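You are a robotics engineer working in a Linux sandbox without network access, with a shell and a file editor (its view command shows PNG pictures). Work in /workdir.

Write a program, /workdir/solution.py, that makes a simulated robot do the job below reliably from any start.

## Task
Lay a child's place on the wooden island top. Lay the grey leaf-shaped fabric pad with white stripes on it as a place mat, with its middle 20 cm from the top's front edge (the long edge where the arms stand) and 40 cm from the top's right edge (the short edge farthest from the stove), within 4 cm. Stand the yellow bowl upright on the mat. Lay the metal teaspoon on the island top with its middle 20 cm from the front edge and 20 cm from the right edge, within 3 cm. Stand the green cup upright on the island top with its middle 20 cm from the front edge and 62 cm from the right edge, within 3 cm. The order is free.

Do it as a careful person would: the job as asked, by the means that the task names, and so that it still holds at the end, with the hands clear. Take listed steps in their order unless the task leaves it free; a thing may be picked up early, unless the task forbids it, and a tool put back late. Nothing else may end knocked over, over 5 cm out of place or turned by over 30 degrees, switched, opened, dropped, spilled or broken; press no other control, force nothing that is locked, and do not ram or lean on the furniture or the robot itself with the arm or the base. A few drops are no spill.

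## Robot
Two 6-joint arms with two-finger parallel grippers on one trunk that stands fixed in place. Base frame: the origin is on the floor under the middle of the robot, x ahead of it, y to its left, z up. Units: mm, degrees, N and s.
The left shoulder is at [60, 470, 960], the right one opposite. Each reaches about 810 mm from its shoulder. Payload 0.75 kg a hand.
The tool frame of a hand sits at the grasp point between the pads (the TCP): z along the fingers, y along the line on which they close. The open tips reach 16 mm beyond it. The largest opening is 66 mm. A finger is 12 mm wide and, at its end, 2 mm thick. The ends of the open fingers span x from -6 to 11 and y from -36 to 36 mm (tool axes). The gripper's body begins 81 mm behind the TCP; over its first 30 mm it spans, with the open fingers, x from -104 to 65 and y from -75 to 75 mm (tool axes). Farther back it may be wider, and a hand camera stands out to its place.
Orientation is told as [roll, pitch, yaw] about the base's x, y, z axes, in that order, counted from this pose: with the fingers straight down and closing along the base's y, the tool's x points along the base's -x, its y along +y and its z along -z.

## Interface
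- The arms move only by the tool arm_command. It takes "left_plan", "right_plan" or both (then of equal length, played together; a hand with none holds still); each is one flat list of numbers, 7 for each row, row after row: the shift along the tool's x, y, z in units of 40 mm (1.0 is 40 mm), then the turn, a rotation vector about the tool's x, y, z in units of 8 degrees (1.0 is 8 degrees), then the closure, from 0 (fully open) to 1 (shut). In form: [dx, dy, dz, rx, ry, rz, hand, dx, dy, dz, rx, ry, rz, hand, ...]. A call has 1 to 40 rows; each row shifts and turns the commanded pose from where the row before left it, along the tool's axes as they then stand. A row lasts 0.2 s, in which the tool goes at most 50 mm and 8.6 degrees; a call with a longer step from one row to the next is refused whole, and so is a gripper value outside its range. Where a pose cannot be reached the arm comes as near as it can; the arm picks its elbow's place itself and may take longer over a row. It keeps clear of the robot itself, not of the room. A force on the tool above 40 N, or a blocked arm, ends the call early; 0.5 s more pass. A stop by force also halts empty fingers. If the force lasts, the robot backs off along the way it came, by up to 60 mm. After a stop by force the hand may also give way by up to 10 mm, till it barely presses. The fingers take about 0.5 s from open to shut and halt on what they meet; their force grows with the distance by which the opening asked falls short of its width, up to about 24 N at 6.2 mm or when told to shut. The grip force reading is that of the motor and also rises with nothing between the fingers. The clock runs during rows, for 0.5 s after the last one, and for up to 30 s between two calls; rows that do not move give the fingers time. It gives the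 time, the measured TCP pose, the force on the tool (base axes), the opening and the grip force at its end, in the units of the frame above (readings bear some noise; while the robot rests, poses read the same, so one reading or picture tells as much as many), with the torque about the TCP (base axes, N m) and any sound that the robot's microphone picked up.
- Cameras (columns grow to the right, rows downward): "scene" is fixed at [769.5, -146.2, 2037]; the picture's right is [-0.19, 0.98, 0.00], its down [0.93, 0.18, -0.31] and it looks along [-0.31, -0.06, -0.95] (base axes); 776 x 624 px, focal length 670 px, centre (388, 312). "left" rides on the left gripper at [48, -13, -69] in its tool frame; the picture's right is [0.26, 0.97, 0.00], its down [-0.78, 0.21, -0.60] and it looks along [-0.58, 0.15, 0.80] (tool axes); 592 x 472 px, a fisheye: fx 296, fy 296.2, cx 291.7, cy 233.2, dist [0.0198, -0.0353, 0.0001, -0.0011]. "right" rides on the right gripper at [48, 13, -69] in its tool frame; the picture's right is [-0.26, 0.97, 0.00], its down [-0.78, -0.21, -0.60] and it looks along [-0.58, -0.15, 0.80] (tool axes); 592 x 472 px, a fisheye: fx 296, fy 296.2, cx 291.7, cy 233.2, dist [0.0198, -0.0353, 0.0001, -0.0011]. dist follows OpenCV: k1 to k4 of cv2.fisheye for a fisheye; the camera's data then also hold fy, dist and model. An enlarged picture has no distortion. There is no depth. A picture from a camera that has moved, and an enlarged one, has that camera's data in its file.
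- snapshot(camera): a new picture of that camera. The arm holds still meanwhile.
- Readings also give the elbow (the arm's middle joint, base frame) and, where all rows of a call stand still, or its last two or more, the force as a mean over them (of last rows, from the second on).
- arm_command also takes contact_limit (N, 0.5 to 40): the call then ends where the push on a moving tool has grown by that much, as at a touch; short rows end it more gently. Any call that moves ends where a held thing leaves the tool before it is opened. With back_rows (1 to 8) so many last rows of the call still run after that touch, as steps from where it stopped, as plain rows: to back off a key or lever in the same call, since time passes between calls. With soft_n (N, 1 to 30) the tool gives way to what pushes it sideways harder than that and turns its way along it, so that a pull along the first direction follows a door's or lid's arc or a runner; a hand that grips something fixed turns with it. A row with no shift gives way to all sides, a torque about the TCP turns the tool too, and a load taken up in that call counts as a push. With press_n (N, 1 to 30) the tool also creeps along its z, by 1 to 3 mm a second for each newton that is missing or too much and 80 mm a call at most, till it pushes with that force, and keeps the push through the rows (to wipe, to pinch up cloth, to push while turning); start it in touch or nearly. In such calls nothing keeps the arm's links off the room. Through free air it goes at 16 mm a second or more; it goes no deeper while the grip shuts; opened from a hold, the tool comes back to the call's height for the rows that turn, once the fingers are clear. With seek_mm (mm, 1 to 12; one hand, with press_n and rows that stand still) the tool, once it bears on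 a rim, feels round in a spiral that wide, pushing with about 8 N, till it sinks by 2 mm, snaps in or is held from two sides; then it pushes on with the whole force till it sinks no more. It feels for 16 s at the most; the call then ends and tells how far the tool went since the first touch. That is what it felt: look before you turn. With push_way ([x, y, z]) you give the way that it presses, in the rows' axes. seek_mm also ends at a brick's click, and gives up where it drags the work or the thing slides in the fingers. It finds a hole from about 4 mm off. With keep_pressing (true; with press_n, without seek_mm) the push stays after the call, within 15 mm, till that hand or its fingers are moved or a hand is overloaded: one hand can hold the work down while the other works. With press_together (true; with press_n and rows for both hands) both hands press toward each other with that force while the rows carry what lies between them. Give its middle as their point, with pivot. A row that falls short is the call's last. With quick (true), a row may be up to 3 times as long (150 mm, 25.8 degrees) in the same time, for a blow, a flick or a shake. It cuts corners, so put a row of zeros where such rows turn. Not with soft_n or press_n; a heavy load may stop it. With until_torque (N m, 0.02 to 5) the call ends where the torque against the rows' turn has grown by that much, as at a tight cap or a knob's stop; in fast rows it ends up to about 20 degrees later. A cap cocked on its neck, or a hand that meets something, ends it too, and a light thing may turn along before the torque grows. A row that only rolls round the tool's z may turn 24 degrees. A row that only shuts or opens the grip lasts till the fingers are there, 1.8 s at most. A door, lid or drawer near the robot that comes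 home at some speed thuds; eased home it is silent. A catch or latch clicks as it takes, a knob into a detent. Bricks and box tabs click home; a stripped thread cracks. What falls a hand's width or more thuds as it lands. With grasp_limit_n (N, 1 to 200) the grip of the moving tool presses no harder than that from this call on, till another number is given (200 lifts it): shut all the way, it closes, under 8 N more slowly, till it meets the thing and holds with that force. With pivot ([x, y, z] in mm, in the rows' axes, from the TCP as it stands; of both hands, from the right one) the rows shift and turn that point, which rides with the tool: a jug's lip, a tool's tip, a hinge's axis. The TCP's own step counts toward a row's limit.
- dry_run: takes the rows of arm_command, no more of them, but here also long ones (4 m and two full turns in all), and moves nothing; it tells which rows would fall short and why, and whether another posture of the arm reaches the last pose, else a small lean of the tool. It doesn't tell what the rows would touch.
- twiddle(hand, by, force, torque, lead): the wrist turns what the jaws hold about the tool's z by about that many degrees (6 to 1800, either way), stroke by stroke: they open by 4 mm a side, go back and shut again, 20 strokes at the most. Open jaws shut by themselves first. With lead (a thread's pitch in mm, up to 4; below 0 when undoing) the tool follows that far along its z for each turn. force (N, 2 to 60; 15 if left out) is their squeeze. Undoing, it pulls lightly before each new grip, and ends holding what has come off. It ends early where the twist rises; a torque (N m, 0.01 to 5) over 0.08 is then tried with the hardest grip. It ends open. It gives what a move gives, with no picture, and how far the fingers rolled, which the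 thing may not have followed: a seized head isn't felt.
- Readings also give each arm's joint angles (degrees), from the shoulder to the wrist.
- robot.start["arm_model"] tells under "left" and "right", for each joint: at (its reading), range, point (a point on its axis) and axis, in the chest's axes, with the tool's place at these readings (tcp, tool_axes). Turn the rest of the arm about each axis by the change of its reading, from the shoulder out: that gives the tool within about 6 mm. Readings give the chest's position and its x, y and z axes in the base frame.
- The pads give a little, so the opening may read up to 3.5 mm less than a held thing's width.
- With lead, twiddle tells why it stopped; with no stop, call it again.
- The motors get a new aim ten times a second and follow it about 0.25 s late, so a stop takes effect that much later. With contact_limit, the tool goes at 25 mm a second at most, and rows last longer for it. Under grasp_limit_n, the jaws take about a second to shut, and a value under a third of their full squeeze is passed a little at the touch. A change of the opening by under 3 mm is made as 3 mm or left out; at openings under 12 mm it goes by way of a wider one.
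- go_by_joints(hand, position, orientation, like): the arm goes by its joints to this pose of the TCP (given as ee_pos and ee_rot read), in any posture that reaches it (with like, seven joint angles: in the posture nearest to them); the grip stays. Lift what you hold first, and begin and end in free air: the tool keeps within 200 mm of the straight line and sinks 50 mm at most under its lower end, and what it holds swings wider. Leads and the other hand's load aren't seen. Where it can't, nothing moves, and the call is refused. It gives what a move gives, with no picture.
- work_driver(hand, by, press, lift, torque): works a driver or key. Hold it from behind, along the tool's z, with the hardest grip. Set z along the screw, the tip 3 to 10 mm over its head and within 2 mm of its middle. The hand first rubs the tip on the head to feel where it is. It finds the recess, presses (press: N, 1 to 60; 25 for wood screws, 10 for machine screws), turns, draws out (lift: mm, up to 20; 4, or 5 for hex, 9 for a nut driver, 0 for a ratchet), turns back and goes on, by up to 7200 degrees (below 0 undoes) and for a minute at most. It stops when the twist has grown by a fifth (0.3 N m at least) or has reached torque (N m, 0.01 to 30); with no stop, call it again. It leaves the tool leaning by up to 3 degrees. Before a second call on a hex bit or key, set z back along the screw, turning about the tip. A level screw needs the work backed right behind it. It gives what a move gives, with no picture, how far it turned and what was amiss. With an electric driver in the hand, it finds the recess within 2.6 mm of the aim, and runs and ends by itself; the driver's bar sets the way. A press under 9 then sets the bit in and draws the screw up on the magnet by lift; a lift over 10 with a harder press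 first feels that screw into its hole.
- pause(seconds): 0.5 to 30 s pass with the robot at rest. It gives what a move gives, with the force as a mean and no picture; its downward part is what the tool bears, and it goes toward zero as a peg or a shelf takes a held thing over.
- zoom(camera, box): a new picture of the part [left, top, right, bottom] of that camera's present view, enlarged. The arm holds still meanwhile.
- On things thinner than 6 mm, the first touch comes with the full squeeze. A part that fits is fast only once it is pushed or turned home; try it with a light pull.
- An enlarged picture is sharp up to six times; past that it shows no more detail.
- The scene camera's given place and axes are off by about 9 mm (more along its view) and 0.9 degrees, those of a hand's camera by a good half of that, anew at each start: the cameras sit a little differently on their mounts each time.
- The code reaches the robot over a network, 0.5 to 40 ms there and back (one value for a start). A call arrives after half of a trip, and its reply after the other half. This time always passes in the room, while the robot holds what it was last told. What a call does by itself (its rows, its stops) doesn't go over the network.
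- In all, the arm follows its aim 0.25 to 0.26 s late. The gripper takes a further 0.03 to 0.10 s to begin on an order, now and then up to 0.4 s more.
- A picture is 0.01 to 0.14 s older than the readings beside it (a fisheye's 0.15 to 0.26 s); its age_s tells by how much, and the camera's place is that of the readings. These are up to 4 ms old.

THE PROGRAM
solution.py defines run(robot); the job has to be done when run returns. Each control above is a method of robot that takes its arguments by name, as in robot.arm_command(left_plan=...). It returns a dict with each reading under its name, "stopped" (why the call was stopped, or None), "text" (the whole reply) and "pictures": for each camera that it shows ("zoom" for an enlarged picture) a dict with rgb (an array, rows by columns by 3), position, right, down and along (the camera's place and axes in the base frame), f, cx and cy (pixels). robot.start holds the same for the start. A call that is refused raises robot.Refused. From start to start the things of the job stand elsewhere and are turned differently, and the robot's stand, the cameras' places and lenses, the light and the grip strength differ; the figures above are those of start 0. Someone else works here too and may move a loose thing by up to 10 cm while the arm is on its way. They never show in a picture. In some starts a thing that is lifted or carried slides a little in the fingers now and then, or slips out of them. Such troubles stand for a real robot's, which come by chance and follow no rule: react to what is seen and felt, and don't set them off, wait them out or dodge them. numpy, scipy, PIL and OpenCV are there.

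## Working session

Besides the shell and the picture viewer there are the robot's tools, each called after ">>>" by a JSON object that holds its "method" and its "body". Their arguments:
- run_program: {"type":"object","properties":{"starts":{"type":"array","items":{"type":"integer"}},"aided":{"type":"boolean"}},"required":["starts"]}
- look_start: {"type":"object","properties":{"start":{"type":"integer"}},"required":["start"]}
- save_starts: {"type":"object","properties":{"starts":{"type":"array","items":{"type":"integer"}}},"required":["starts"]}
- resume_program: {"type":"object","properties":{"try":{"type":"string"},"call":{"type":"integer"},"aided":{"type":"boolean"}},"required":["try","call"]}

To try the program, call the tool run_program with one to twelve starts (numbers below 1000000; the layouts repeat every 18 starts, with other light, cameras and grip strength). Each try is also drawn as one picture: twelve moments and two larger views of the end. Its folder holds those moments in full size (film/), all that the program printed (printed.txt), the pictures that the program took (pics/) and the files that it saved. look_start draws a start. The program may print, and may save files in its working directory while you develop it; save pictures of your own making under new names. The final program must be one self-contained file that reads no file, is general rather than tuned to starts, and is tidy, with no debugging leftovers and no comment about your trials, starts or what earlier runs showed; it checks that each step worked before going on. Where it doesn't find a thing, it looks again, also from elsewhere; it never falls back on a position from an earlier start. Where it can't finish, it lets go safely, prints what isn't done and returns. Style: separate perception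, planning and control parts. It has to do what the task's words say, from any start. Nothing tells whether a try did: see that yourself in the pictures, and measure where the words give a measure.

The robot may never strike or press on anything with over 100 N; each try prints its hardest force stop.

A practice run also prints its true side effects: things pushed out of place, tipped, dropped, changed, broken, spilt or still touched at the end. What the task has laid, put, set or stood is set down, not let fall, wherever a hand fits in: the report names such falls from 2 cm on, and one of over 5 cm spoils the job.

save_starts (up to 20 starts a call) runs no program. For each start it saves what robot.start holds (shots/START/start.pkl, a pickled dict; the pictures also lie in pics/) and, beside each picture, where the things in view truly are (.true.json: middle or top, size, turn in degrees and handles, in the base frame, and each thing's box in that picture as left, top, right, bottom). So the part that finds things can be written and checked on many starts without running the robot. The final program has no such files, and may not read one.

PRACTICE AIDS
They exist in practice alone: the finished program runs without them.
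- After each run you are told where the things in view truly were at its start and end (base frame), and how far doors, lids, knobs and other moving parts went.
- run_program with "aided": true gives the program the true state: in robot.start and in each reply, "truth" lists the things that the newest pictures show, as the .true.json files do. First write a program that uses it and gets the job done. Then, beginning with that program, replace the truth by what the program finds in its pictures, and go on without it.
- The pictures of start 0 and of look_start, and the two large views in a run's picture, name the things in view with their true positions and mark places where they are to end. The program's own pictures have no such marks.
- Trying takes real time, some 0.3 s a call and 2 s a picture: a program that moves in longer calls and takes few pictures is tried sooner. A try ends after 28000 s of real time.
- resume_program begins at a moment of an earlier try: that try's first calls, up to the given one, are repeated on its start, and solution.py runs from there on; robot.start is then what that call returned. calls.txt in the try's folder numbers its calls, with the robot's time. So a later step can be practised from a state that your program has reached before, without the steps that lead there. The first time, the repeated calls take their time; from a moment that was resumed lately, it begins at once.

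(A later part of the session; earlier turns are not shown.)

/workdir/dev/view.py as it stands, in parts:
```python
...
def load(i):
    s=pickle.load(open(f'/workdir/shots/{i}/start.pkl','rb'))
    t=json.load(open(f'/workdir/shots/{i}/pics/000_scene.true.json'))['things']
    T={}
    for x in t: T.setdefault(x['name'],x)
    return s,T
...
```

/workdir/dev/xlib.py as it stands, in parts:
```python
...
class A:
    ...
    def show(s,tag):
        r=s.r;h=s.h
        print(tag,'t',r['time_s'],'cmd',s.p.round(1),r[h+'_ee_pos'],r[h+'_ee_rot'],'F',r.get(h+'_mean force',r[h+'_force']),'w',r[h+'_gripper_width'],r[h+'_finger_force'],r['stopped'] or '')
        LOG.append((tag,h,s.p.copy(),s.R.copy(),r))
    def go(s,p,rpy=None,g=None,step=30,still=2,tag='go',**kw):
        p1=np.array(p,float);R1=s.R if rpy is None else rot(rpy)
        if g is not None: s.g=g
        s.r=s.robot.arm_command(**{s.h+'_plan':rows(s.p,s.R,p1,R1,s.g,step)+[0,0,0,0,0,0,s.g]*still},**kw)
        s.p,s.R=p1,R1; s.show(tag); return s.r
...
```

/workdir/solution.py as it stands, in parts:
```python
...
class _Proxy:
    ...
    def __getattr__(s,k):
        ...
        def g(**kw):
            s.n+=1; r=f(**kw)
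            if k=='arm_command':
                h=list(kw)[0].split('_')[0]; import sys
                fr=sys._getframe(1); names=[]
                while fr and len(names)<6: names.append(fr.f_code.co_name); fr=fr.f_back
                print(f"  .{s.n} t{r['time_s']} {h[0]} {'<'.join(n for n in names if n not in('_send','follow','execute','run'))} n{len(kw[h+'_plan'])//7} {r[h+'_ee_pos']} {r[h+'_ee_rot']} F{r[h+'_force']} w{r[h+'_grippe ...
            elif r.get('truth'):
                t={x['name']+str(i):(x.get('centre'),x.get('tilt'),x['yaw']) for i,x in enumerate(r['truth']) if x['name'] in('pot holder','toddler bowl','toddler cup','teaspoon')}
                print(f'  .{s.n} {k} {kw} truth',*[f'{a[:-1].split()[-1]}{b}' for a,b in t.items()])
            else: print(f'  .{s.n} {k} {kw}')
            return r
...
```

```bash
cd /workdir; sed -n '150,400p' runs/006_start0/printed.txt | sed -E 's/snapshot \{.camera.: .(\w+).\} truth/\1/; s/cup\(\[730.*//; s/\.0([],)])/\1/g' | cut -c1-200
```

```text
  .98 t162.6 r nudge<settle<carry n4 [361.7, -286.3, 937.8] [1.4, 1.9, 91.9] F[-2, -2.4, -10.6] w4.8 g23.7 
  .99 t168.5 r carry n27 [494.6, -285.1, 947.6] [-1, 0.1, 1] F[-18.9, -7.5, -4.7] w4.8 g24.2 
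  .100 t170.6 r nudge<lower<carry n8 [499.7, -280.3, 931.7] [-1, -0.2, 0.4] F[2, 0.5, 5] w4.8 g24.1 
  .101 t171.5 r touch_down<lower<carry n2 [500.6, -280.2, 929.3] [-0.9, -0.4, 0.4] F[4, 1.4, 5.8] w4.8 g24.5 
  .102 t172.4 r touch_down<lower<carry n2 [499.9, -280, 927] [-0.9, -0.4, 0.4] F[4.9, 1.3, 6.5] w4.8 g23.8 
  .103 t173.3 r touch_down<lower<carry n2 [499.7, -279.9, 924.6] [-0.9, -0.3, 0.4] F[0.2, -0.7, 5.1] w4.8 g23.6 
  .104 t174.2 r touch_down<lower<carry n2 [500, -279.6, 922.8] [-0.9, -0.4, 0.4] F[4.5, 1.2, 7.9] w4.5 g24.2 
  .105 t175.1 r touch_down<lower<carry n2 [500.4, -279.9, 922.2] [-0.9, -0.5, 0.4] F[12.8, 5.1, 13.6] w4.5 g24.2 
  .106 t176.0 r touch_down<lower<carry n2 [500.5, -279.5, 922] [-0.8, -0.6, 0.5] F[12, 5.8, 16.6] w4.5 g24.1 
  .107 t176.9 r grip<carry n1 [501.6, -287, 922.3] [-1.5, -0.5, 0.7] F[4.5, -3, 16.1] w27.8 g0.0 
  .108 t177.6 r grip<carry n1 [501.6, -287, 922.3] [-1.5, -0.5, 0.7] F[4.7, -2.9, 16.2] w27.8 g0.1 
  .109 t179.5 r withdraw n7 [497.4, -281.4, 950.8] [-2, 1.7, 0.5] F[-6, -3.3, -9.5] w29.4 g0.1 
  .110 t181.6 r withdraw n8 [482.8, -284.8, 1082.4] [-1.8, 1.4, 0.2] F[-9.5, -4.8, -11] w29.4 g0.0 
  .111 t185.3 r travel<withdraw n16 [141, -219.8, 1111.1] [-1, 1.5, 71.7] F[4.4, 12.4, 7.7] w65.6 g0.0 
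  .112 scene holder([517, -103, 914], 89, 90) bowl([477, 114, 928], 0, 82) teaspoon([494, -281, 912], 13, 2) cup([365, 236, 948], 0, -44)
  see mat scene [500.4 -94.2 905. ] yaw0 lean[0. 0.] sup0.79
  see bowl scene [470.7 124.1 905. ] yaw0 lean[0. 0.] sup1.00
  see cup scene [354.9 244.9 905. ] yaw0 lean[-0.  0.] sup1.00
  see spoon scene [ 493.  -271.4  905. ] yaw4 lean[0. 0.] sup0.73
MOVE bowl left grasp [417.7 109.8 944.4] z[ 2.8  0.8 -9.6] release [316.2  59.1 944.3] z[ 2.8  0.8 -9.6] post [array([94., 71., 19.]), array([104.,  74.,   6.])]
  .113 t191.6 l travel<approach n13 [384.8, 103.7, 1104.8] [16.6, -0.7, -75.3] F[-13.3, 17.6, -12.8] w65.9 g0.2 
  .114 left holder([517, -103, 914], 89, 90) bowl([477, 114, 928], 0, 82) teaspoon([494, -281, 912], 13, 2) cup([365, 236, 948], 0, -44) 
  see bowl hand [479.5 124.4 907.1] yaw0 lean[ 1.4 -1.3] sup0.99
  .115 t194.3 l approach n10 [401.7, 104.1, 995] [16.6, -0.2, -75.2] F[5.6, -7.1, 5] w65.9 g0.0 
  .116 left holder([517, -103, 914], 89, 90) bowl([477, 114, 928], 0, 82) teaspoon([494, -281, 912], 13, 2) cup([365, 236, 948], 0, -44) 
  see bowl hand [479.4 120.3 905.7] yaw0 lean[ 1.7 -2.2] sup0.92
  .117 t195.3 l grip<take<carry n1 [402.4, 104.8, 994.7] [16.6, -0.1, -75.3] F[0.4, -2.8, 1.3] w33.9 g0.1 
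  .118 t196.0 l grip<take<carry n1 [402.4, 104.8, 994.7] [16.6, -0.1, -75.3] F[1.1, -2.9, 1.6] w33.9 g0.0 
  .119 t197.9 l take<carry n7 [412.8, 103.5, 979.2] [16.6, -0.1, -75.2] F[-9.9, 10, -0.8] w33.9 g0.0 
  .120 t199.0 l nudge<settle<take<carry n3 [415.6, 102.8, 975.1] [16.6, -0.1, -75.2] F[-12.4, 12.9, -3.3] w33.9 g0.0 
  .121 t201.3 l nudge<take<carry n9 [426.3, 101.6, 946.2] [16.9, -0.8, -75.1] F[0, -2.5, 5.9] w33.9 g0.1 
  .122 t202.4 l nudge<settle<take<carry n3 [424.6, 105.2, 937.2] [16.6, -0.2, -75.1] F[2.6, -5.3, 4.9] w33.9 g0.1 
  .123 t203.5 l nudge<settle<take<carry n3 [423.9, 106, 937] [16.5, 0.1, -75] F[-1.5, 2.5, -2.3] w33.9 g0.1 
  .124 t204.6 l nudge<settle<take<carry n3 [424.1, 106.4, 941.2] [16.5, 0.3, -74.9] F[-7.5, 7.8, -5.4] w33.9 g0.0 
  .125 t205.5 l grip<take<carry n1 [425.2, 106.1, 941.7] [16.7, 0.3, -75] F[-4.1, 4.9, 0.9] w3.8 g23.7 
  .126 t206.2 l grip<take<carry n1 [425.2, 106.1, 941.7] [16.7, 0.3, -75] F[-3.5, 3.8, 0.7] w3.8 g24.1 
  .127 t208.3 l nudge<carry n8 [425, 106.3, 956.2] [16.4, 1, -74.8] F[-2.9, 4.4, -7.5] w3.8 g24.0 
  .128 left holder([517, -103, 914], 89, 90) bowl([475, 122, 943], 1, 91) teaspoon([494, -281, 912], 13, 2) cup([365, 236, 948], 0, -44) 
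HELD bowl [478.1 120.5 918.8] Sighting(foot=array([473. , 124.9, 922.7]), yaw=0, lean=(np.float64(1.9999663441331776), np.float64(-1.916480557637075)), support=np.float64(0.625)) 3.8
  .129 t212.1 l carry n16 [323.9, 53.6, 955.8] [16.7, 1.3, -75] F[4.7, -7.6, -5.2] w3.8 g24.0 
  .130 left holder([517, -103, 914], 89, 90) bowl([373, 69, 943], 1, 90) teaspoon([494, -281, 912], 13, 2) cup([365, 236, 948], 0, -44) 
HELD bowl [377.   67.8 918.4] Sighting(foot=array([372.1,  72.3, 921.9]), yaw=0, lean=(np.float64(2.5375961626400465), np.float64(-2.1179861108823)), support=np.float64(0.625)) 3.8
  .131 t213.6 l nudge<lower<carry n4 [322.7, 54.5, 949.6] [16.7, 1.3, -74.8] F[8.9, -18.1, 0.9] w3.8 g24.4 
  .132 t214.5 l touch_down<lower<carry n2 [322.5, 55.3, 947] [16.7, 1.4, -74.8] F[8.6, -16.9, 1.1] w3.8 g23.9 
  .133 t215.4 l touch_down<lower<carry n2 [322.8, 54.8, 945.7] [16.7, 1.2, -74.9] F[7.9, -16.8, 1.5] w3.8 g23.3 
  .134 t216.3 l touch_down<lower<carry n2 [322.8, 54.6, 944.8] [16.8, 1, -74.9] F[7.6, -15.1, 2.1] w3.8 g24.2 
  .135 t217.2 l touch_down<lower<carry n2 [322.5, 55, 942.3] [16.7, 1, -75] F[7.2, -14.2, 1.1] w3.8 g24.1 
  .136 t218.1 l touch_down<lower<carry n2 [323, 54.6, 941.5] [16.9, 0.8, -74.9] F[7, -15.2, 4.1] w3.8 g23.4 
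  .137 t219.8 l grip<carry n1 [323.1, 54.5, 941.5] [16.9, 0.8, -74.9] F[2.1, -6.2, 2.2] w33.9 g0.1 
  .138 t220.5 l grip<carry n1 [323.1, 54.5, 941.5] [16.9, 0.8, -74.9] F[3.2, -4.8, 1.9] w33.9 g0.1 
  .139 t222.4 l withdraw n7 [309.2, 51.9, 982.4] [16.8, 1.6, -74.6] F[1, -0.3, -8.2] w33.9 g0.0 
  .140 t224.3 l withdraw n7 [290.6, 52.4, 1099.3] [16.9, 0.1, -74.7] F[-5.3, 15.4, -10.4] w33.9 g0.0 
  .141 t227.3 l travel<withdraw n12 [140.7, 220.2, 1120.2] [0.5, -0.1, -72.1] F[5.7, -11.5, 4.9] w65.9 g0.1 
  .142 scene holder([517, -103, 914], 89, 90) bowl([372, 70, 928], 0, 91) teaspoon([494, -281, 912], 13, 2) cup([365, 236, 948], 0, -44)
  see mat scene [507.8 -98.9 905. ] yaw0 lean[0. 0.] sup0.81
  see bowl scene [373.1  73.4 905. ] yaw0 lean[0. 0.] sup1.00
  see cup scene [361.9 240.4 905. ] yaw0 lean[-0.  0.] sup1.00
  see spoon scene [ 500.2 -276.3  905. ] yaw4 lean[0. 0.] sup0.73
MOVE bowl right grasp [345.6  25.8 944.3] z[ 1.5  2.5 -9.6] release [ 480.3 -146.5  962.3] z[ 1.5  2.5 -9.6] post [array([63., 65., 90.]), array([91., 65., 62.])]
  .143 t233.2 r travel<approach n19 [319.1, -15.3, 1088.2] [15.6, -0.9, -29.9] F[-13, -21.3, -14.1] w65.6 g0.0 
  .144 right holder([517, -103, 914], 89, 90) bowl([372, 70, 928], 0, 91) teaspoon([494, -281, 912], 13, 2) cup([365, 236, 948], 0, -44) 
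  see bowl hand [364.3  73.1 910.3] yaw0 lean[2.1 2.4] sup0.95
  .145 t235.9 r approach n10 [337.3, 9.6, 987.2] [15.9, -0.9, -30.1] F[0.8, 3.8, 6.4] w65.6 g0.0 
  .146 right holder([517, -103, 914], 89, 90) bowl([372, 70, 928], 0, 91) teaspoon([494, -281, 912], 13, 2) cup([365, 236, 948], 0, -44) 
  see bowl hand [369.3  69.9 908.8] yaw0 lean[2.1 1.7] sup0.79
  .147 t236.9 r grip<take<carry n1 [337.3, 9.6, 986.8] [16, -0.9, -30.1] F[2.7, 6.3, 6.1] w33.6 g0.1 
  .148 t237.6 r grip<take<carry n1 [337.3, 9.6, 986.8] [16, -0.9, -30.1] F[3.2, 5.4, 7] w33.6 g0.1 
  .149 t238.9 r take<carry n4 [336.8, 9.1, 971.9] [16, -0.9, -30.1] F[3.4, 6, 7] w33.6 g0.2 
  .150 t240.2 r nudge<settle<take<carry n4 [337.7, 10.2, 975.3] [15.6, -0.9, -30.1] F[-11.9, -20.7, -6.6] w33.6 g0.1 
  .151 t241.3 r nudge<settle<take<carry n3 [338.9, 12.3, 979.8] [15.6, -0.9, -30.1] F[-11.6, -21.5, -7.4] w33.6 g0.0 
  .152 t243.6 r nudge<take<carry n9 [343.4, 21.4, 952.1] [15.9, -0.8, -30.2] F[0.9, 2.6, 7.3] w33.6 g0.0 
  .153 t244.7 r nudge<settle<take<carry n3 [343.4, 21.1, 947] [16.1, -0.8, -30.2] F[3, 5.1, 5.8] w33.6 g0.0 
  .154 t245.6 r grip<take<carry n1 [343.4, 21.1, 945.4] [16.1, -0.8, -30.2] F[6.3, 8.7, 8.4] w3.5 g23.9 
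  .155 t246.3 r grip<take<carry n1 [343.4, 21.1, 945.4] [16.1, -0.8, -30.2] F[5.8, 10.3, 8.9] w3.5 g23.8 
  .156 t249.0 r nudge<carry n11 [341.6, 20.8, 975] [14.9, -0.8, -30.2] F[-9.6, -16.9, -7.9] w3.5 g23.7 
  .157 right holder([517, -103, 914], 89, 90) bowl([370, 69, 957], 1, 91) teaspoon([494, -281, 912], 13, 2) cup([365, 236, 948], 0, -44) 
HELD bowl [369.1  68.4 932.9] Sighting(foot=array([368.6,  68.3, 936.4]), yaw=0, lean=(np.float64(2.501309925510999), np.float64(1.378534136139681)), support=np.float64(0.5)) 3.5
  .158 t255.1 r carry n27 [476.8, -154.6, 972.2] [14.5, 0, -30.2] F[8.4, 6.4, -3.1] w3.5 g24.0 
  .159 right holder([517, -103, 914], 89, 90) bowl([503, -107, 952], 3, 92) teaspoon([494, -281, 912], 13, 2) cup([365, 236, 948], 0, -44) 
HELD bowl [ 504.3 -107.   930.1] Sighting(foot=array([ 503.9, -106.6,  932.6]), yaw=0, lean=(np.float64(2.288183568747657), np.float64(2.1051048034337234)), support=np.float64(0.5)) 3.5
  .160 t256.3 r nudge<lower<carry n3 [476.8, -154.6, 972.2] [14.5, 0, -30.2] F[0.9, -0.4, -3.3] w3.5 g23.9 
  .161 t257.2 r touch_down<lower<carry n2 [477.9, -153.8, 972.4] [14.8, -0.1, -30.3] F[9.9, 6.4, 3.2] w3.5 g24.1 
  .162 t258.1 r touch_down<lower<carry n2 [478.6, -153.3, 971.7] [15, -0.2, -30.3] F[9.5, 6.7, 3] w3.5 g24.3 
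  .163 t259.0 r grip<carry n1 [478.2, -152.8, 971.7] [15.1, 0, -30.3] F[3.1, 3.1, 0.1] w33.6 g0.1 
  .164 t259.7 r grip<carry n1 [478.2, -152.8, 971.7] [15.1, 0, -30.3] F[3.4, 3, -0.6] w33.6 g0.0 
  .165 t261.6 r withdraw n7 [469.6, -163.3, 1009.9] [14, 0.5, -30] F[-3.3, -0.8, -9.7] w33.6 g0.0 
  .166 t263.1 r withdraw n5 [463.9, -175.2, 1075.2] [14, 0.4, -29.9] F[-1.5, -0.3, -9.9] w33.6 g0.0 
  .167 t267.4 r travel<withdraw n19 [141.2, -221.2, 1112.6] [-0.5, 1.7, 71.6] F[3.8, 8.7, 3.3] w65.6 g0.0 
  .168 scene holder([517, -104, 914], 92, 90) bowl([507, -110, 945], 7, 91) teaspoon([494, -281, 912], 13, 2) cup([365, 236, 948], 0, -44)
  see mat scene [ 503.6 -102.7  905. ] yaw0 lean[0. 0.] sup0.82
  see bowl scene [ 509.1 -111.1  923. ] yaw0 lean[0. 0.] sup0.96
  see cup scene [359.5 235.1 905. ] yaw0 lean[-0.  0.] sup1.00
  see spoon scene [ 497.6 -281.3  905. ] yaw4 lean[0. 0.] sup0.73
MOVE cup left grasp [333.7 220.2 981. ] z[ 1.8 -1.6 -9.7] release [469.5 121.9 981. ] z[ 1.3 -2.  -9.7] post [array([218.,  59.,  18.]), array([69., 73., 37.])]
  .169 t271.7 l travel<approach n10 [310.7, 241.1, 1103.7] [4.4, -13.6, -61.1] F[-6, 3.3, -0.9] w65.9 g0.1 
  .170 left holder([517, -104, 914], 92, 90) bowl([507, -110, 945], 7, 91) teaspoon([494, -281, 912], 13, 2) cup([365, 236, 948], 0, -44)
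  see cup hand [365.7 247.4 906.6] yaw0 lean[1.6 0. ] sup1.00
  .171 t273.9 l approach n8 [323.9, 230.2, 1038] [4.5, -13.9, -61.1] F[-0.2, -1.1, 6.5] w65.9 g0.1 
  .172 left holder([517, -104, 914], 92, 90) bowl([507, -110, 945], 7, 91) teaspoon([494, -281, 912], 13, 2) cup([365, 236, 948], 0, -44)
  see cup hand [366.  244.4 905.2] yaw0 lean[ 1.6 -0.1] sup0.92
  .173 t274.9 l grip<take<carry n1 [323.7, 229.9, 1038] [4.3, -14, -61.1] F[-1.4, 0.2, 5.3] w30.1 g0.1 
  .174 t275.6 l grip<take<carry n1 [323.7, 229.9, 1037.9] [4.3, -14, -61.1] F[-1.3, -0.3, 4.8] w30.1 g0.1 
  .175 t277.5 l take<carry n7 [332.7, 234, 1019.8] [4.3, -14.1, -61] F[-1.3, -1.9, 6.6] w30.1 g0.0 
  .176 t278.6 l nudge<settle<take<carry n3 [334.7, 232.4, 1014.2] [4.3, -14.1, -61] F[0.5, 0.2, 6.2] w30.1 g0.0 
  .177 t280.9 l nudge<take<carry n9 [340.4, 227.9, 981.9] [4.3, -14.1, -61] F[1.6, -0.3, 6.5] w30.1 g0.1 
  .178 t281.8 l grip<take<carry n1 [340.8, 227.6, 981.7] [4.7, -14.1, -61.2] F[-0.1, 0, 8] w3.8 g24.0 
  .179 t282.6 l grip<take<carry n1 [340.8, 227.6, 981.7] [4.7, -14.1, -61.2] F[1, 0.2, 8.5] w3.8 g24.3 
  .180 t284.7 l nudge<carry n8 [339, 227.6, 993.3] [3.9, -12.7, -61.2] F[-2.3, 0.9, -6.9] w3.8 g23.9 
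  .181 left holder([517, -104, 914], 92, 90) bowl([507, -110, 945], 7, 91) teaspoon([494, -281, 912], 13, 2) cup([361, 240, 959], 2, -35)
HELD cup [364.8 242.5 917.6] None 3.8
  .182 t289.5 l carry n21 [473.5, 130.9, 1001.2] [4.3, -13.6, -75.9] F[-16.9, 10.8, -6.9] w3.8 g23.9 
  .183 left holder([517, -104, 914], 92, 90) bowl([507, -110, 945], 7, 91) teaspoon([494, -281, 912], 13, 2) cup([501, 137, 967], 2, -50) 
HELD cup [502.3 138.6 925.5] Sighting(foot=array([499.6, 141.1, 923.1]), yaw=0, lean=(np.float64(0.44630377429586615), np.float64(0.9736083265947456)), support=np.float64(0.625)) 3.8
  .184 t291.5 l nudge<lower<carry n7 [477.6, 128.2, 991.1] [4.6, -13.8, -75.9] F[1.7, -2.7, 6.1] w3.8 g24.3 
  .185 t292.4 l touch_down<lower<carry n2 [476.9, 128.6, 986.8] [4.4, -13.7, -75.9] F[-3.1, 1.8, 4] w3.8 g24.1 
  .186 t293.3 l touch_down<lower<carry n2 [477.2, 128.2, 985.6] [4.5, -13.8, -75.9] F[1.9, -2.3, 5.6] w3.8 g23.7 
  .187 t294.2 l touch_down<lower<carry n2 [477.4, 127.9, 984.3] [4.6, -13.8, -75.9] F[0.9, -1.6, 5.6] w3.8 g24.1 
  .188 t295.1 l touch_down<lower<carry n2 [477.9, 127.7, 981.7] [4.6, -13.9, -75.9] F[3.2, -3, 7.4] w3.8 g23.8 
  .189 t296.0 l touch_down<lower<carry n2 [477.6, 126.1, 980.2] [4.5, -14.2, -75.9] F[7.7, -6.9, 10.1] w3.8 g23.8 
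  .190 t296.9 l grip<carry n1 [477.7, 127.8, 979.2] [4.7, -13.9, -76] F[2.2, -1.9, 5.6] w29.8 g0.1 
  .191 t297.6 l grip<carry n1 [477.7, 127.8, 979.2] [4.7, -13.9, -76] F[1.6, -1.6, 5.4] w29.8 g0.0 
  .192 t299.5 l withdraw n7 [470.4, 136.8, 1004.4] [3, -11.8, -76] F[0.8, -0.7, -7.6] w29.8 g0.1 
  .193 t301.2 l withdraw n6 [460.9, 152.2, 1084.6] [3.2, -11.9, -76] F[-0.4, -1.4, -8.1] w29.8 g0.2 
  .194 t304.7 l travel<withdraw n15 [141.4, 220.4, 1119.3] [0.2, -0.4, -72.3] F[5.4, -10.8, 6.2] w65.9 g0.1 
  .195 scene holder([517, -104, 914], 92, 90) bowl([507, -110, 945], 7, 91) teaspoon([494, -281, 912], 13, 2) cup([505, 133, 948], 0, -49)
  see mat scene [509.8 -95.7 905. ] yaw0 lean[0. 0.] sup0.82
  see bowl scene [ 515.4 -103.9  923. ] yaw0 lean[0. 0.] sup0.95
  see cup scene [507.6 140.9 905. ] yaw0 lean[-0.  0.] sup1.00
  see spoon scene [ 503.9 -274.1  905. ] yaw4 lean[0. 0.] sup0.73
Done: the mat is 13 mm from its goal.
Done: the bowl is 10 mm from its goal.
Done: the cup is 5 mm from its goal.
Done: the spoon is 10 mm from its goal.
```

```bash
cd /workdir; cat dev/xlib.py | head -60; head -20 runs/006_start0/calls.txt | cut -c1-200; python3 - <<'E'
import json
t=json.load(open('shots/0/pics/000_scene.true.json')) if False else None
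E
ls shots/0 shots/0/pics
```

```text
import numpy as np, pickle, os, time
from scipy.spatial.transform import Rotation as Rot
R0=np.diag([-1.,1,-1])
def rot(rpy): return Rot.from_euler('xyz',rpy,degrees=True).as_matrix()@R0
def rows(p,R,p1,R1,g,step=30,dstep=7):
    rv=Rot.from_matrix(R.T@R1).as_rotvec()
    n=int(max(1,np.ceil(np.linalg.norm(p1-p)/step),np.ceil(np.degrees(np.linalg.norm(rv))/dstep)))
    out=[]
    for i in range(n):
        Ri=R@Rot.from_rotvec(rv*i/n).as_matrix()
        out+=list(Ri.T@(p1-p)/n/40)+list(np.degrees(rv)/n/8)+[g]
    return [float(x) for x in out]
LOG=[]
class A:
    def __init__(s,robot,h):
        s.robot=robot;s.h=h;s.r=robot.start;s.p=np.array(s.r[h+'_ee_pos']);s.R=rot(s.r[h+'_ee_rot']);s.g=0
    def show(s,tag):
        r=s.r;h=s.h
        print(tag,'t',r['time_s'],'cmd',s.p.round(1),r[h+'_ee_pos'],r[h+'_ee_rot'],'F',r.get(h+'_mean force',r[h+'_force']),'w',r[h+'_gripper_width'],r[h+'_finger_force'],r['stopped'] or '')
        LOG.append((tag,h,s.p.copy(),s.R.copy(),r))
    def go(s,p,rpy=None,g=None,step=30,still=2,tag='go',**kw):
        p1=np.array(p,float);R1=s.R if rpy is None else rot(rpy)
        if g is not None: s.g=g
        s.r=s.robot.arm_command(**{s.h+'_plan':rows(s.p,s.R,p1,R1,s.g,step)+[0,0,0,0,0,0,s.g]*still},**kw)
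        s.p,s.R=p1,R1; s.show(tag); return s.r
    def grip(s,g,**kw):
        s.g=g; s.r=s.robot.arm_command(**{s.h+'_plan':[0,0,0,0,0,0,g]},**kw); s.show('grip'); return s.r
    def snap(s,cam=None,tag='snap'):
        r=s.robot.snapshot(camera=cam or s.h); LOG.append((tag,s.h,s.p.copy(),s.R.copy(),r)); return r
def save(): pickle.dump(LOG,open('log.pkl','wb'))
def tr(r,name):
    return [t for t in r['truth'] if t['name']==name]
1 3.9 s arm_command
2 9.6 s arm_command
3 9.6 s snapshot
4 15.0 s arm_command
5 15.0 s snapshot
6 17.6 s arm_command
7 17.6 s snapshot
8 17.6 s snapshot
9 19.0 s arm_command
10 19.0 s snapshot
11 21.0 s arm_command
12 22.7 s arm_command
13 23.6 s arm_command
14 24.5 s arm_command
15 24.5 s snapshot
16 29.2 s arm_command
17 31.3 s arm_command
18 33.2 s arm_command
19 35.0 s arm_command
20 38.7 s arm_command
shots/0:
pics
start.pkl

shots/0/pics:
000_left.json
000_left.png
000_left.true.json
000_right.json
000_right.png
000_right.true.json
000_scene.json
000_scene.png
000_scene.true.json
```

```bash
cd /workdir; cat dev/xlib.py > solution.py; cat >> solution.py <<'E'
def run(robot):
    a=A(robot,'right')
    def press(shift,n,force,tag):
        down=a.R.T@np.array([0,0,-1.])
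        row=list(a.R.T@np.array(shift,float)/n/40)+[0,0,0,0]
        a.r=robot.arm_command(right_plan=[float(x) for x in row*n],press_n=force,push_way=[float(x) for x in down])
        a.p=a.p+shift; a.show(tag); print('   ',a.r['text'][:300].replace('\n',' | '))
    def mat():
        print([ (t['centre'],t.get('tilt'),t['yaw']) for t in robot.snapshot(camera='scene')['truth'] if t['name']=='pot holder'])
    a.go(a.p+[0,0,20],step=8,tag='up')
    a.go(a.p,tag='still')
    press([0,0,0],5,3,'press5')
    a.go(a.p,tag='still')
    press([0,0,0],10,3,'press10')
    a.go(a.p,tag='still')
    press([0,0,0],10,3,'press10')
    a.go(a.p,tag='still')
    mat()
    press([-15,80,0],10,3,'drag')
    mat()
    press([-15,80,0],10,3,'drag')
    mat()
    a.go(a.p,tag='still')
    a.go(a.p+[0,0,40],step=8,tag='up')
    mat()
    a.go(a.p+[0,0,-20],step=8,tag='down')
    press([0,0,0],20,1,'press20 1N')
    a.go(a.p,tag='still')
    a.go(a.p+[0,0,40],step=8,tag='up')
E
```

```text
(no output)
```

>>> {"method": "resume_program", "body": {"try": "006_start0", "call": 12, "aided": true}}

```text
start 0: the program ran to its end; ended at 52 s after 20 calls; force stops 0; side effects: none; picture: runs/007_start0/film.png
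truly, at the start (base frame, mm): pot holder middle [540.0, -250.0, 914.0], turned 90.0 degrees; island top top [560.0, -90.0, 905.0], turned 90.0 degrees; toddler bowl middle [385.0, 109.0, 928.0], turned 81.0 degrees; teaspoon middle [365.0, -296.0, 912.0], turned 90.0 degrees; toddler cup middle [365.0, 236.0, 948.0], turned -44.0 degrees; baby bottle middle [492.0, 415.0, 980.0], turned -30.0 degrees
truly, at the end (base frame, mm): pot holder middle [511.0, -94.0, 914.0], turned 89.0 degrees; island top top [560.0, -90.0, 905.0], turned 90.0 degrees; toddler bowl middle [385.0, 109.0, 928.0], turned 81.0 degrees; teaspoon middle [365.0, -296.0, 912.0], turned 90.0 degrees; toddler cup middle [365.0, 236.0, 948.0], turned -44.0 degrees; toddler cup middle [730.0, -40.0, 948.0], turned 90.0 degrees; baby bottle middle [492.0, 415.0, 980.0], turned -30.0 degrees
4.25, 1.84, 9.45] w 65.9 0.0 
    time_s: 34.0 | left_ee_pos: [141.1, 221.3, 1119.7] | left_ee_rot: [0.1, -0.1, -71.9] | left_force: [4.3, -9.0, 4.0] | left_mean force: [4.08, -9.37, 4.29] | left_wrist_torque: [-0.36, -0.16, 0.03] | left_gripper_width: 65.9 | left_finger_force: 0.1 | left_joint angles: [72.0, -17.5, 0.0, 96.8, -0.1, 100.6, 0.1] | lef
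still t 35.1 cmd [ 520.9 -252.   967.6] [526.2, -248.8, 940.2] [-1.0, -20.1, 32.7] F [3.91, 1.52, 8.92] w 65.9 0.0 
[([542.0, -249.0, 914.0], 88, 90.0)]
drag t 37.7 cmd [ 505.9 -172.   967.6] [516.1, -177.9, 940.3] [-1.3, -21.0, 32.0] F [-11.7, -14.4, 7.9] w 64.6 0.1 
    time_s: 37.7 | left_ee_pos: [141.1, 221.3, 1119.7] | left_ee_rot: [0.1, -0.1, -71.9] | left_force: [4.5, -9.4, 5.7] | left_wrist_torque: [-0.33, -0.14, 0.02] | left_gripper_width: 65.9 | left_finger_force: 0.0 | left_joint angles: [72.0, -17.5, 0.0, 96.8, -0.1, 100.6, 0.1] | left_elbow: [50.0, 502.0, 1263.8] | right_
[([533.0, -179.0, 914.0], 88, 89.0)]
drag t 40.2 cmd [490.9 -92.  967.6] [503.0, -97.2, 939.9] [-1.2, -21.1, 32.0] F [-12.0, -18.9, 9.1] w 64.6 0.0 
    time_s: 40.2 | left_ee_pos: [141.1, 221.3, 1119.6] | left_ee_rot: [0.1, -0.1, -71.9] | left_force: [4.1, -9.8, 4.1] | left_wrist_torque: [-0.35, -0.18, 0.06] | left_gripper_width: 65.9 | left_finger_force: 0.1 | left_joint angles: [72.0, -17.5, 0.0, 96.8, -0.1, 100.6, 0.1] | left_elbow: [50.0, 502.0, 1263.8] | right_
[([520.0, -98.0, 914.0], 88, 89.0)]
still t 41.3 cmd [490.9 -92.  967.6] [502.8, -96.3, 940.1] [-1.2, -21.1, 32.0] F [-11.59, -17.26, 8.67] w 65.0 0.0 
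up t 43.2 cmd [ 490.9  -92.  1007.6] [493.1, -90.5, 956.0] [-1.3, -18.5, 32.7] F [-14.76, -14.11, -5.93] w 65.9 0.0 
[([512.0, -93.0, 914.0], 89, 89.0)]
down t 44.8 cmd [490.9 -92.  987.6] [494.2, -88.5, 945.5] [-1.1, -19.4, 32.8] F [4.96, 3.55, 6.63] w 65.9 0.1 
press20 1N t 49.3 cmd [490.9 -92.  987.6] [494.6, -87.6, 939.7] [-1.0, -19.6, 32.9] F [4.87, 4.29, 7.85] w 65.9 0.0 
    time_s: 49.3 | left_ee_pos: [141.1, 221.4, 1119.6] | left_ee_rot: [0.1, -0.1, -71.9] | left_force: [3.8, -8.3, 4.5] | left_mean force: [4.1, -9.16, 4.31] | left_wrist_torque: [-0.31, -0.14, 0.05] | left_gripper_width: 65.9 | left_finger_force: 0.1 | left_joint angles: [72.0, -17.5, 0.0, 96.8, -0.1, 100.6, 0.1] | left
still t 50.4 cmd [490.9 -92.  987.6] [494.6, -87.6, 939.7] [-1.0, -19.6, 32.9] F [6.41, 5.94, 9.02] w 65.9 0.1 
up t 52.3 cmd [ 490.9  -92.  1027.6] [492.4, -89.9, 963.5] [-1.4, -17.8, 32.7] F [-9.56, -9.61, -7.72] w 65.9 0.0
```

```bash
cd /workdir; grep -v time_s runs/007_start0/printed.txt | cut -c1-200
```

```text
up t 24.2 cmd [ 520.9 -252.   967.6] [522.2, -250.7, 959.3] [-0.6, -18.1, 32.7] F [-8.07, -4.51, -6.37] w 65.9 0.0 
still t 25.3 cmd [ 520.9 -252.   967.6] [522.2, -250.7, 959.3] [-0.6, -18.1, 32.7] F [-4.5, -2.62, -5.0] w 65.9 0.1 
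press5 t 26.8 cmd [ 520.9 -252.   967.6] [524.2, -249.9, 957.1] [-0.8, -19.0, 32.6] F [4.31, 1.74, 1.76] w 65.9 0.1 
still t 27.9 cmd [ 520.9 -252.   967.6] [524.2, -249.9, 957.1] [-0.8, -19.0, 32.6] F [8.13, 2.87, 5.58] w 65.9 0.0 
press10 t 30.4 cmd [ 520.9 -252.   967.6] [525.8, -249.1, 940.1] [-0.9, -19.9, 32.7] F [5.24, 1.73, 7.86] w 65.9 0.0 
still t 31.5 cmd [ 520.9 -252.   967.6] [526.2, -248.8, 940.2] [-1.0, -20.1, 32.7] F [7.14, 2.6, 13.22] w 65.9 0.0 
press10 t 34.0 cmd [ 520.9 -252.   967.6] [526.2, -248.8, 940.2] [-1.0, -20.1, 32.7] F [4.25, 1.84, 9.45] w 65.9 0.0 
still t 35.1 cmd [ 520.9 -252.   967.6] [526.2, -248.8, 940.2] [-1.0, -20.1, 32.7] F [3.91, 1.52, 8.92] w 65.9 0.0 
[([542.0, -249.0, 914.0], 88, 90.0)]
drag t 37.7 cmd [ 505.9 -172.   967.6] [516.1, -177.9, 940.3] [-1.3, -21.0, 32.0] F [-11.7, -14.4, 7.9] w 64.6 0.1 
[([533.0, -179.0, 914.0], 88, 89.0)]
drag t 40.2 cmd [490.9 -92.  967.6] [503.0, -97.2, 939.9] [-1.2, -21.1, 32.0] F [-12.0, -18.9, 9.1] w 64.6 0.0 
[([520.0, -98.0, 914.0], 88, 89.0)]
still t 41.3 cmd [490.9 -92.  967.6] [502.8, -96.3, 940.1] [-1.2, -21.1, 32.0] F [-11.59, -17.26, 8.67] w 65.0 0.0 
up t 43.2 cmd [ 490.9  -92.  1007.6] [493.1, -90.5, 956.0] [-1.3, -18.5, 32.7] F [-14.76, -14.11, -5.93] w 65.9 0.0 
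[([512.0, -93.0, 914.0], 89, 89.0)]
down t 44.8 cmd [490.9 -92.  987.6] [494.2, -88.5, 945.5] [-1.1, -19.4, 32.8] F [4.96, 3.55, 6.63] w 65.9 0.1 
press20 1N t 49.3 cmd [490.9 -92.  987.6] [494.6, -87.6, 939.7] [-1.0, -19.6, 32.9] F [4.87, 4.29, 7.85] w 65.9 0.0 
still t 50.4 cmd [490.9 -92.  987.6] [494.6, -87.6, 939.7] [-1.0, -19.6, 32.9] F [6.41, 5.94, 9.02] w 65.9 0.1 
up t 52.3 cmd [ 490.9  -92.  1027.6] [492.4, -89.9, 963.5] [-1.4, -17.8, 32.7] F [-9.56, -9.61, -7.72] w 65.9 0.0 
```

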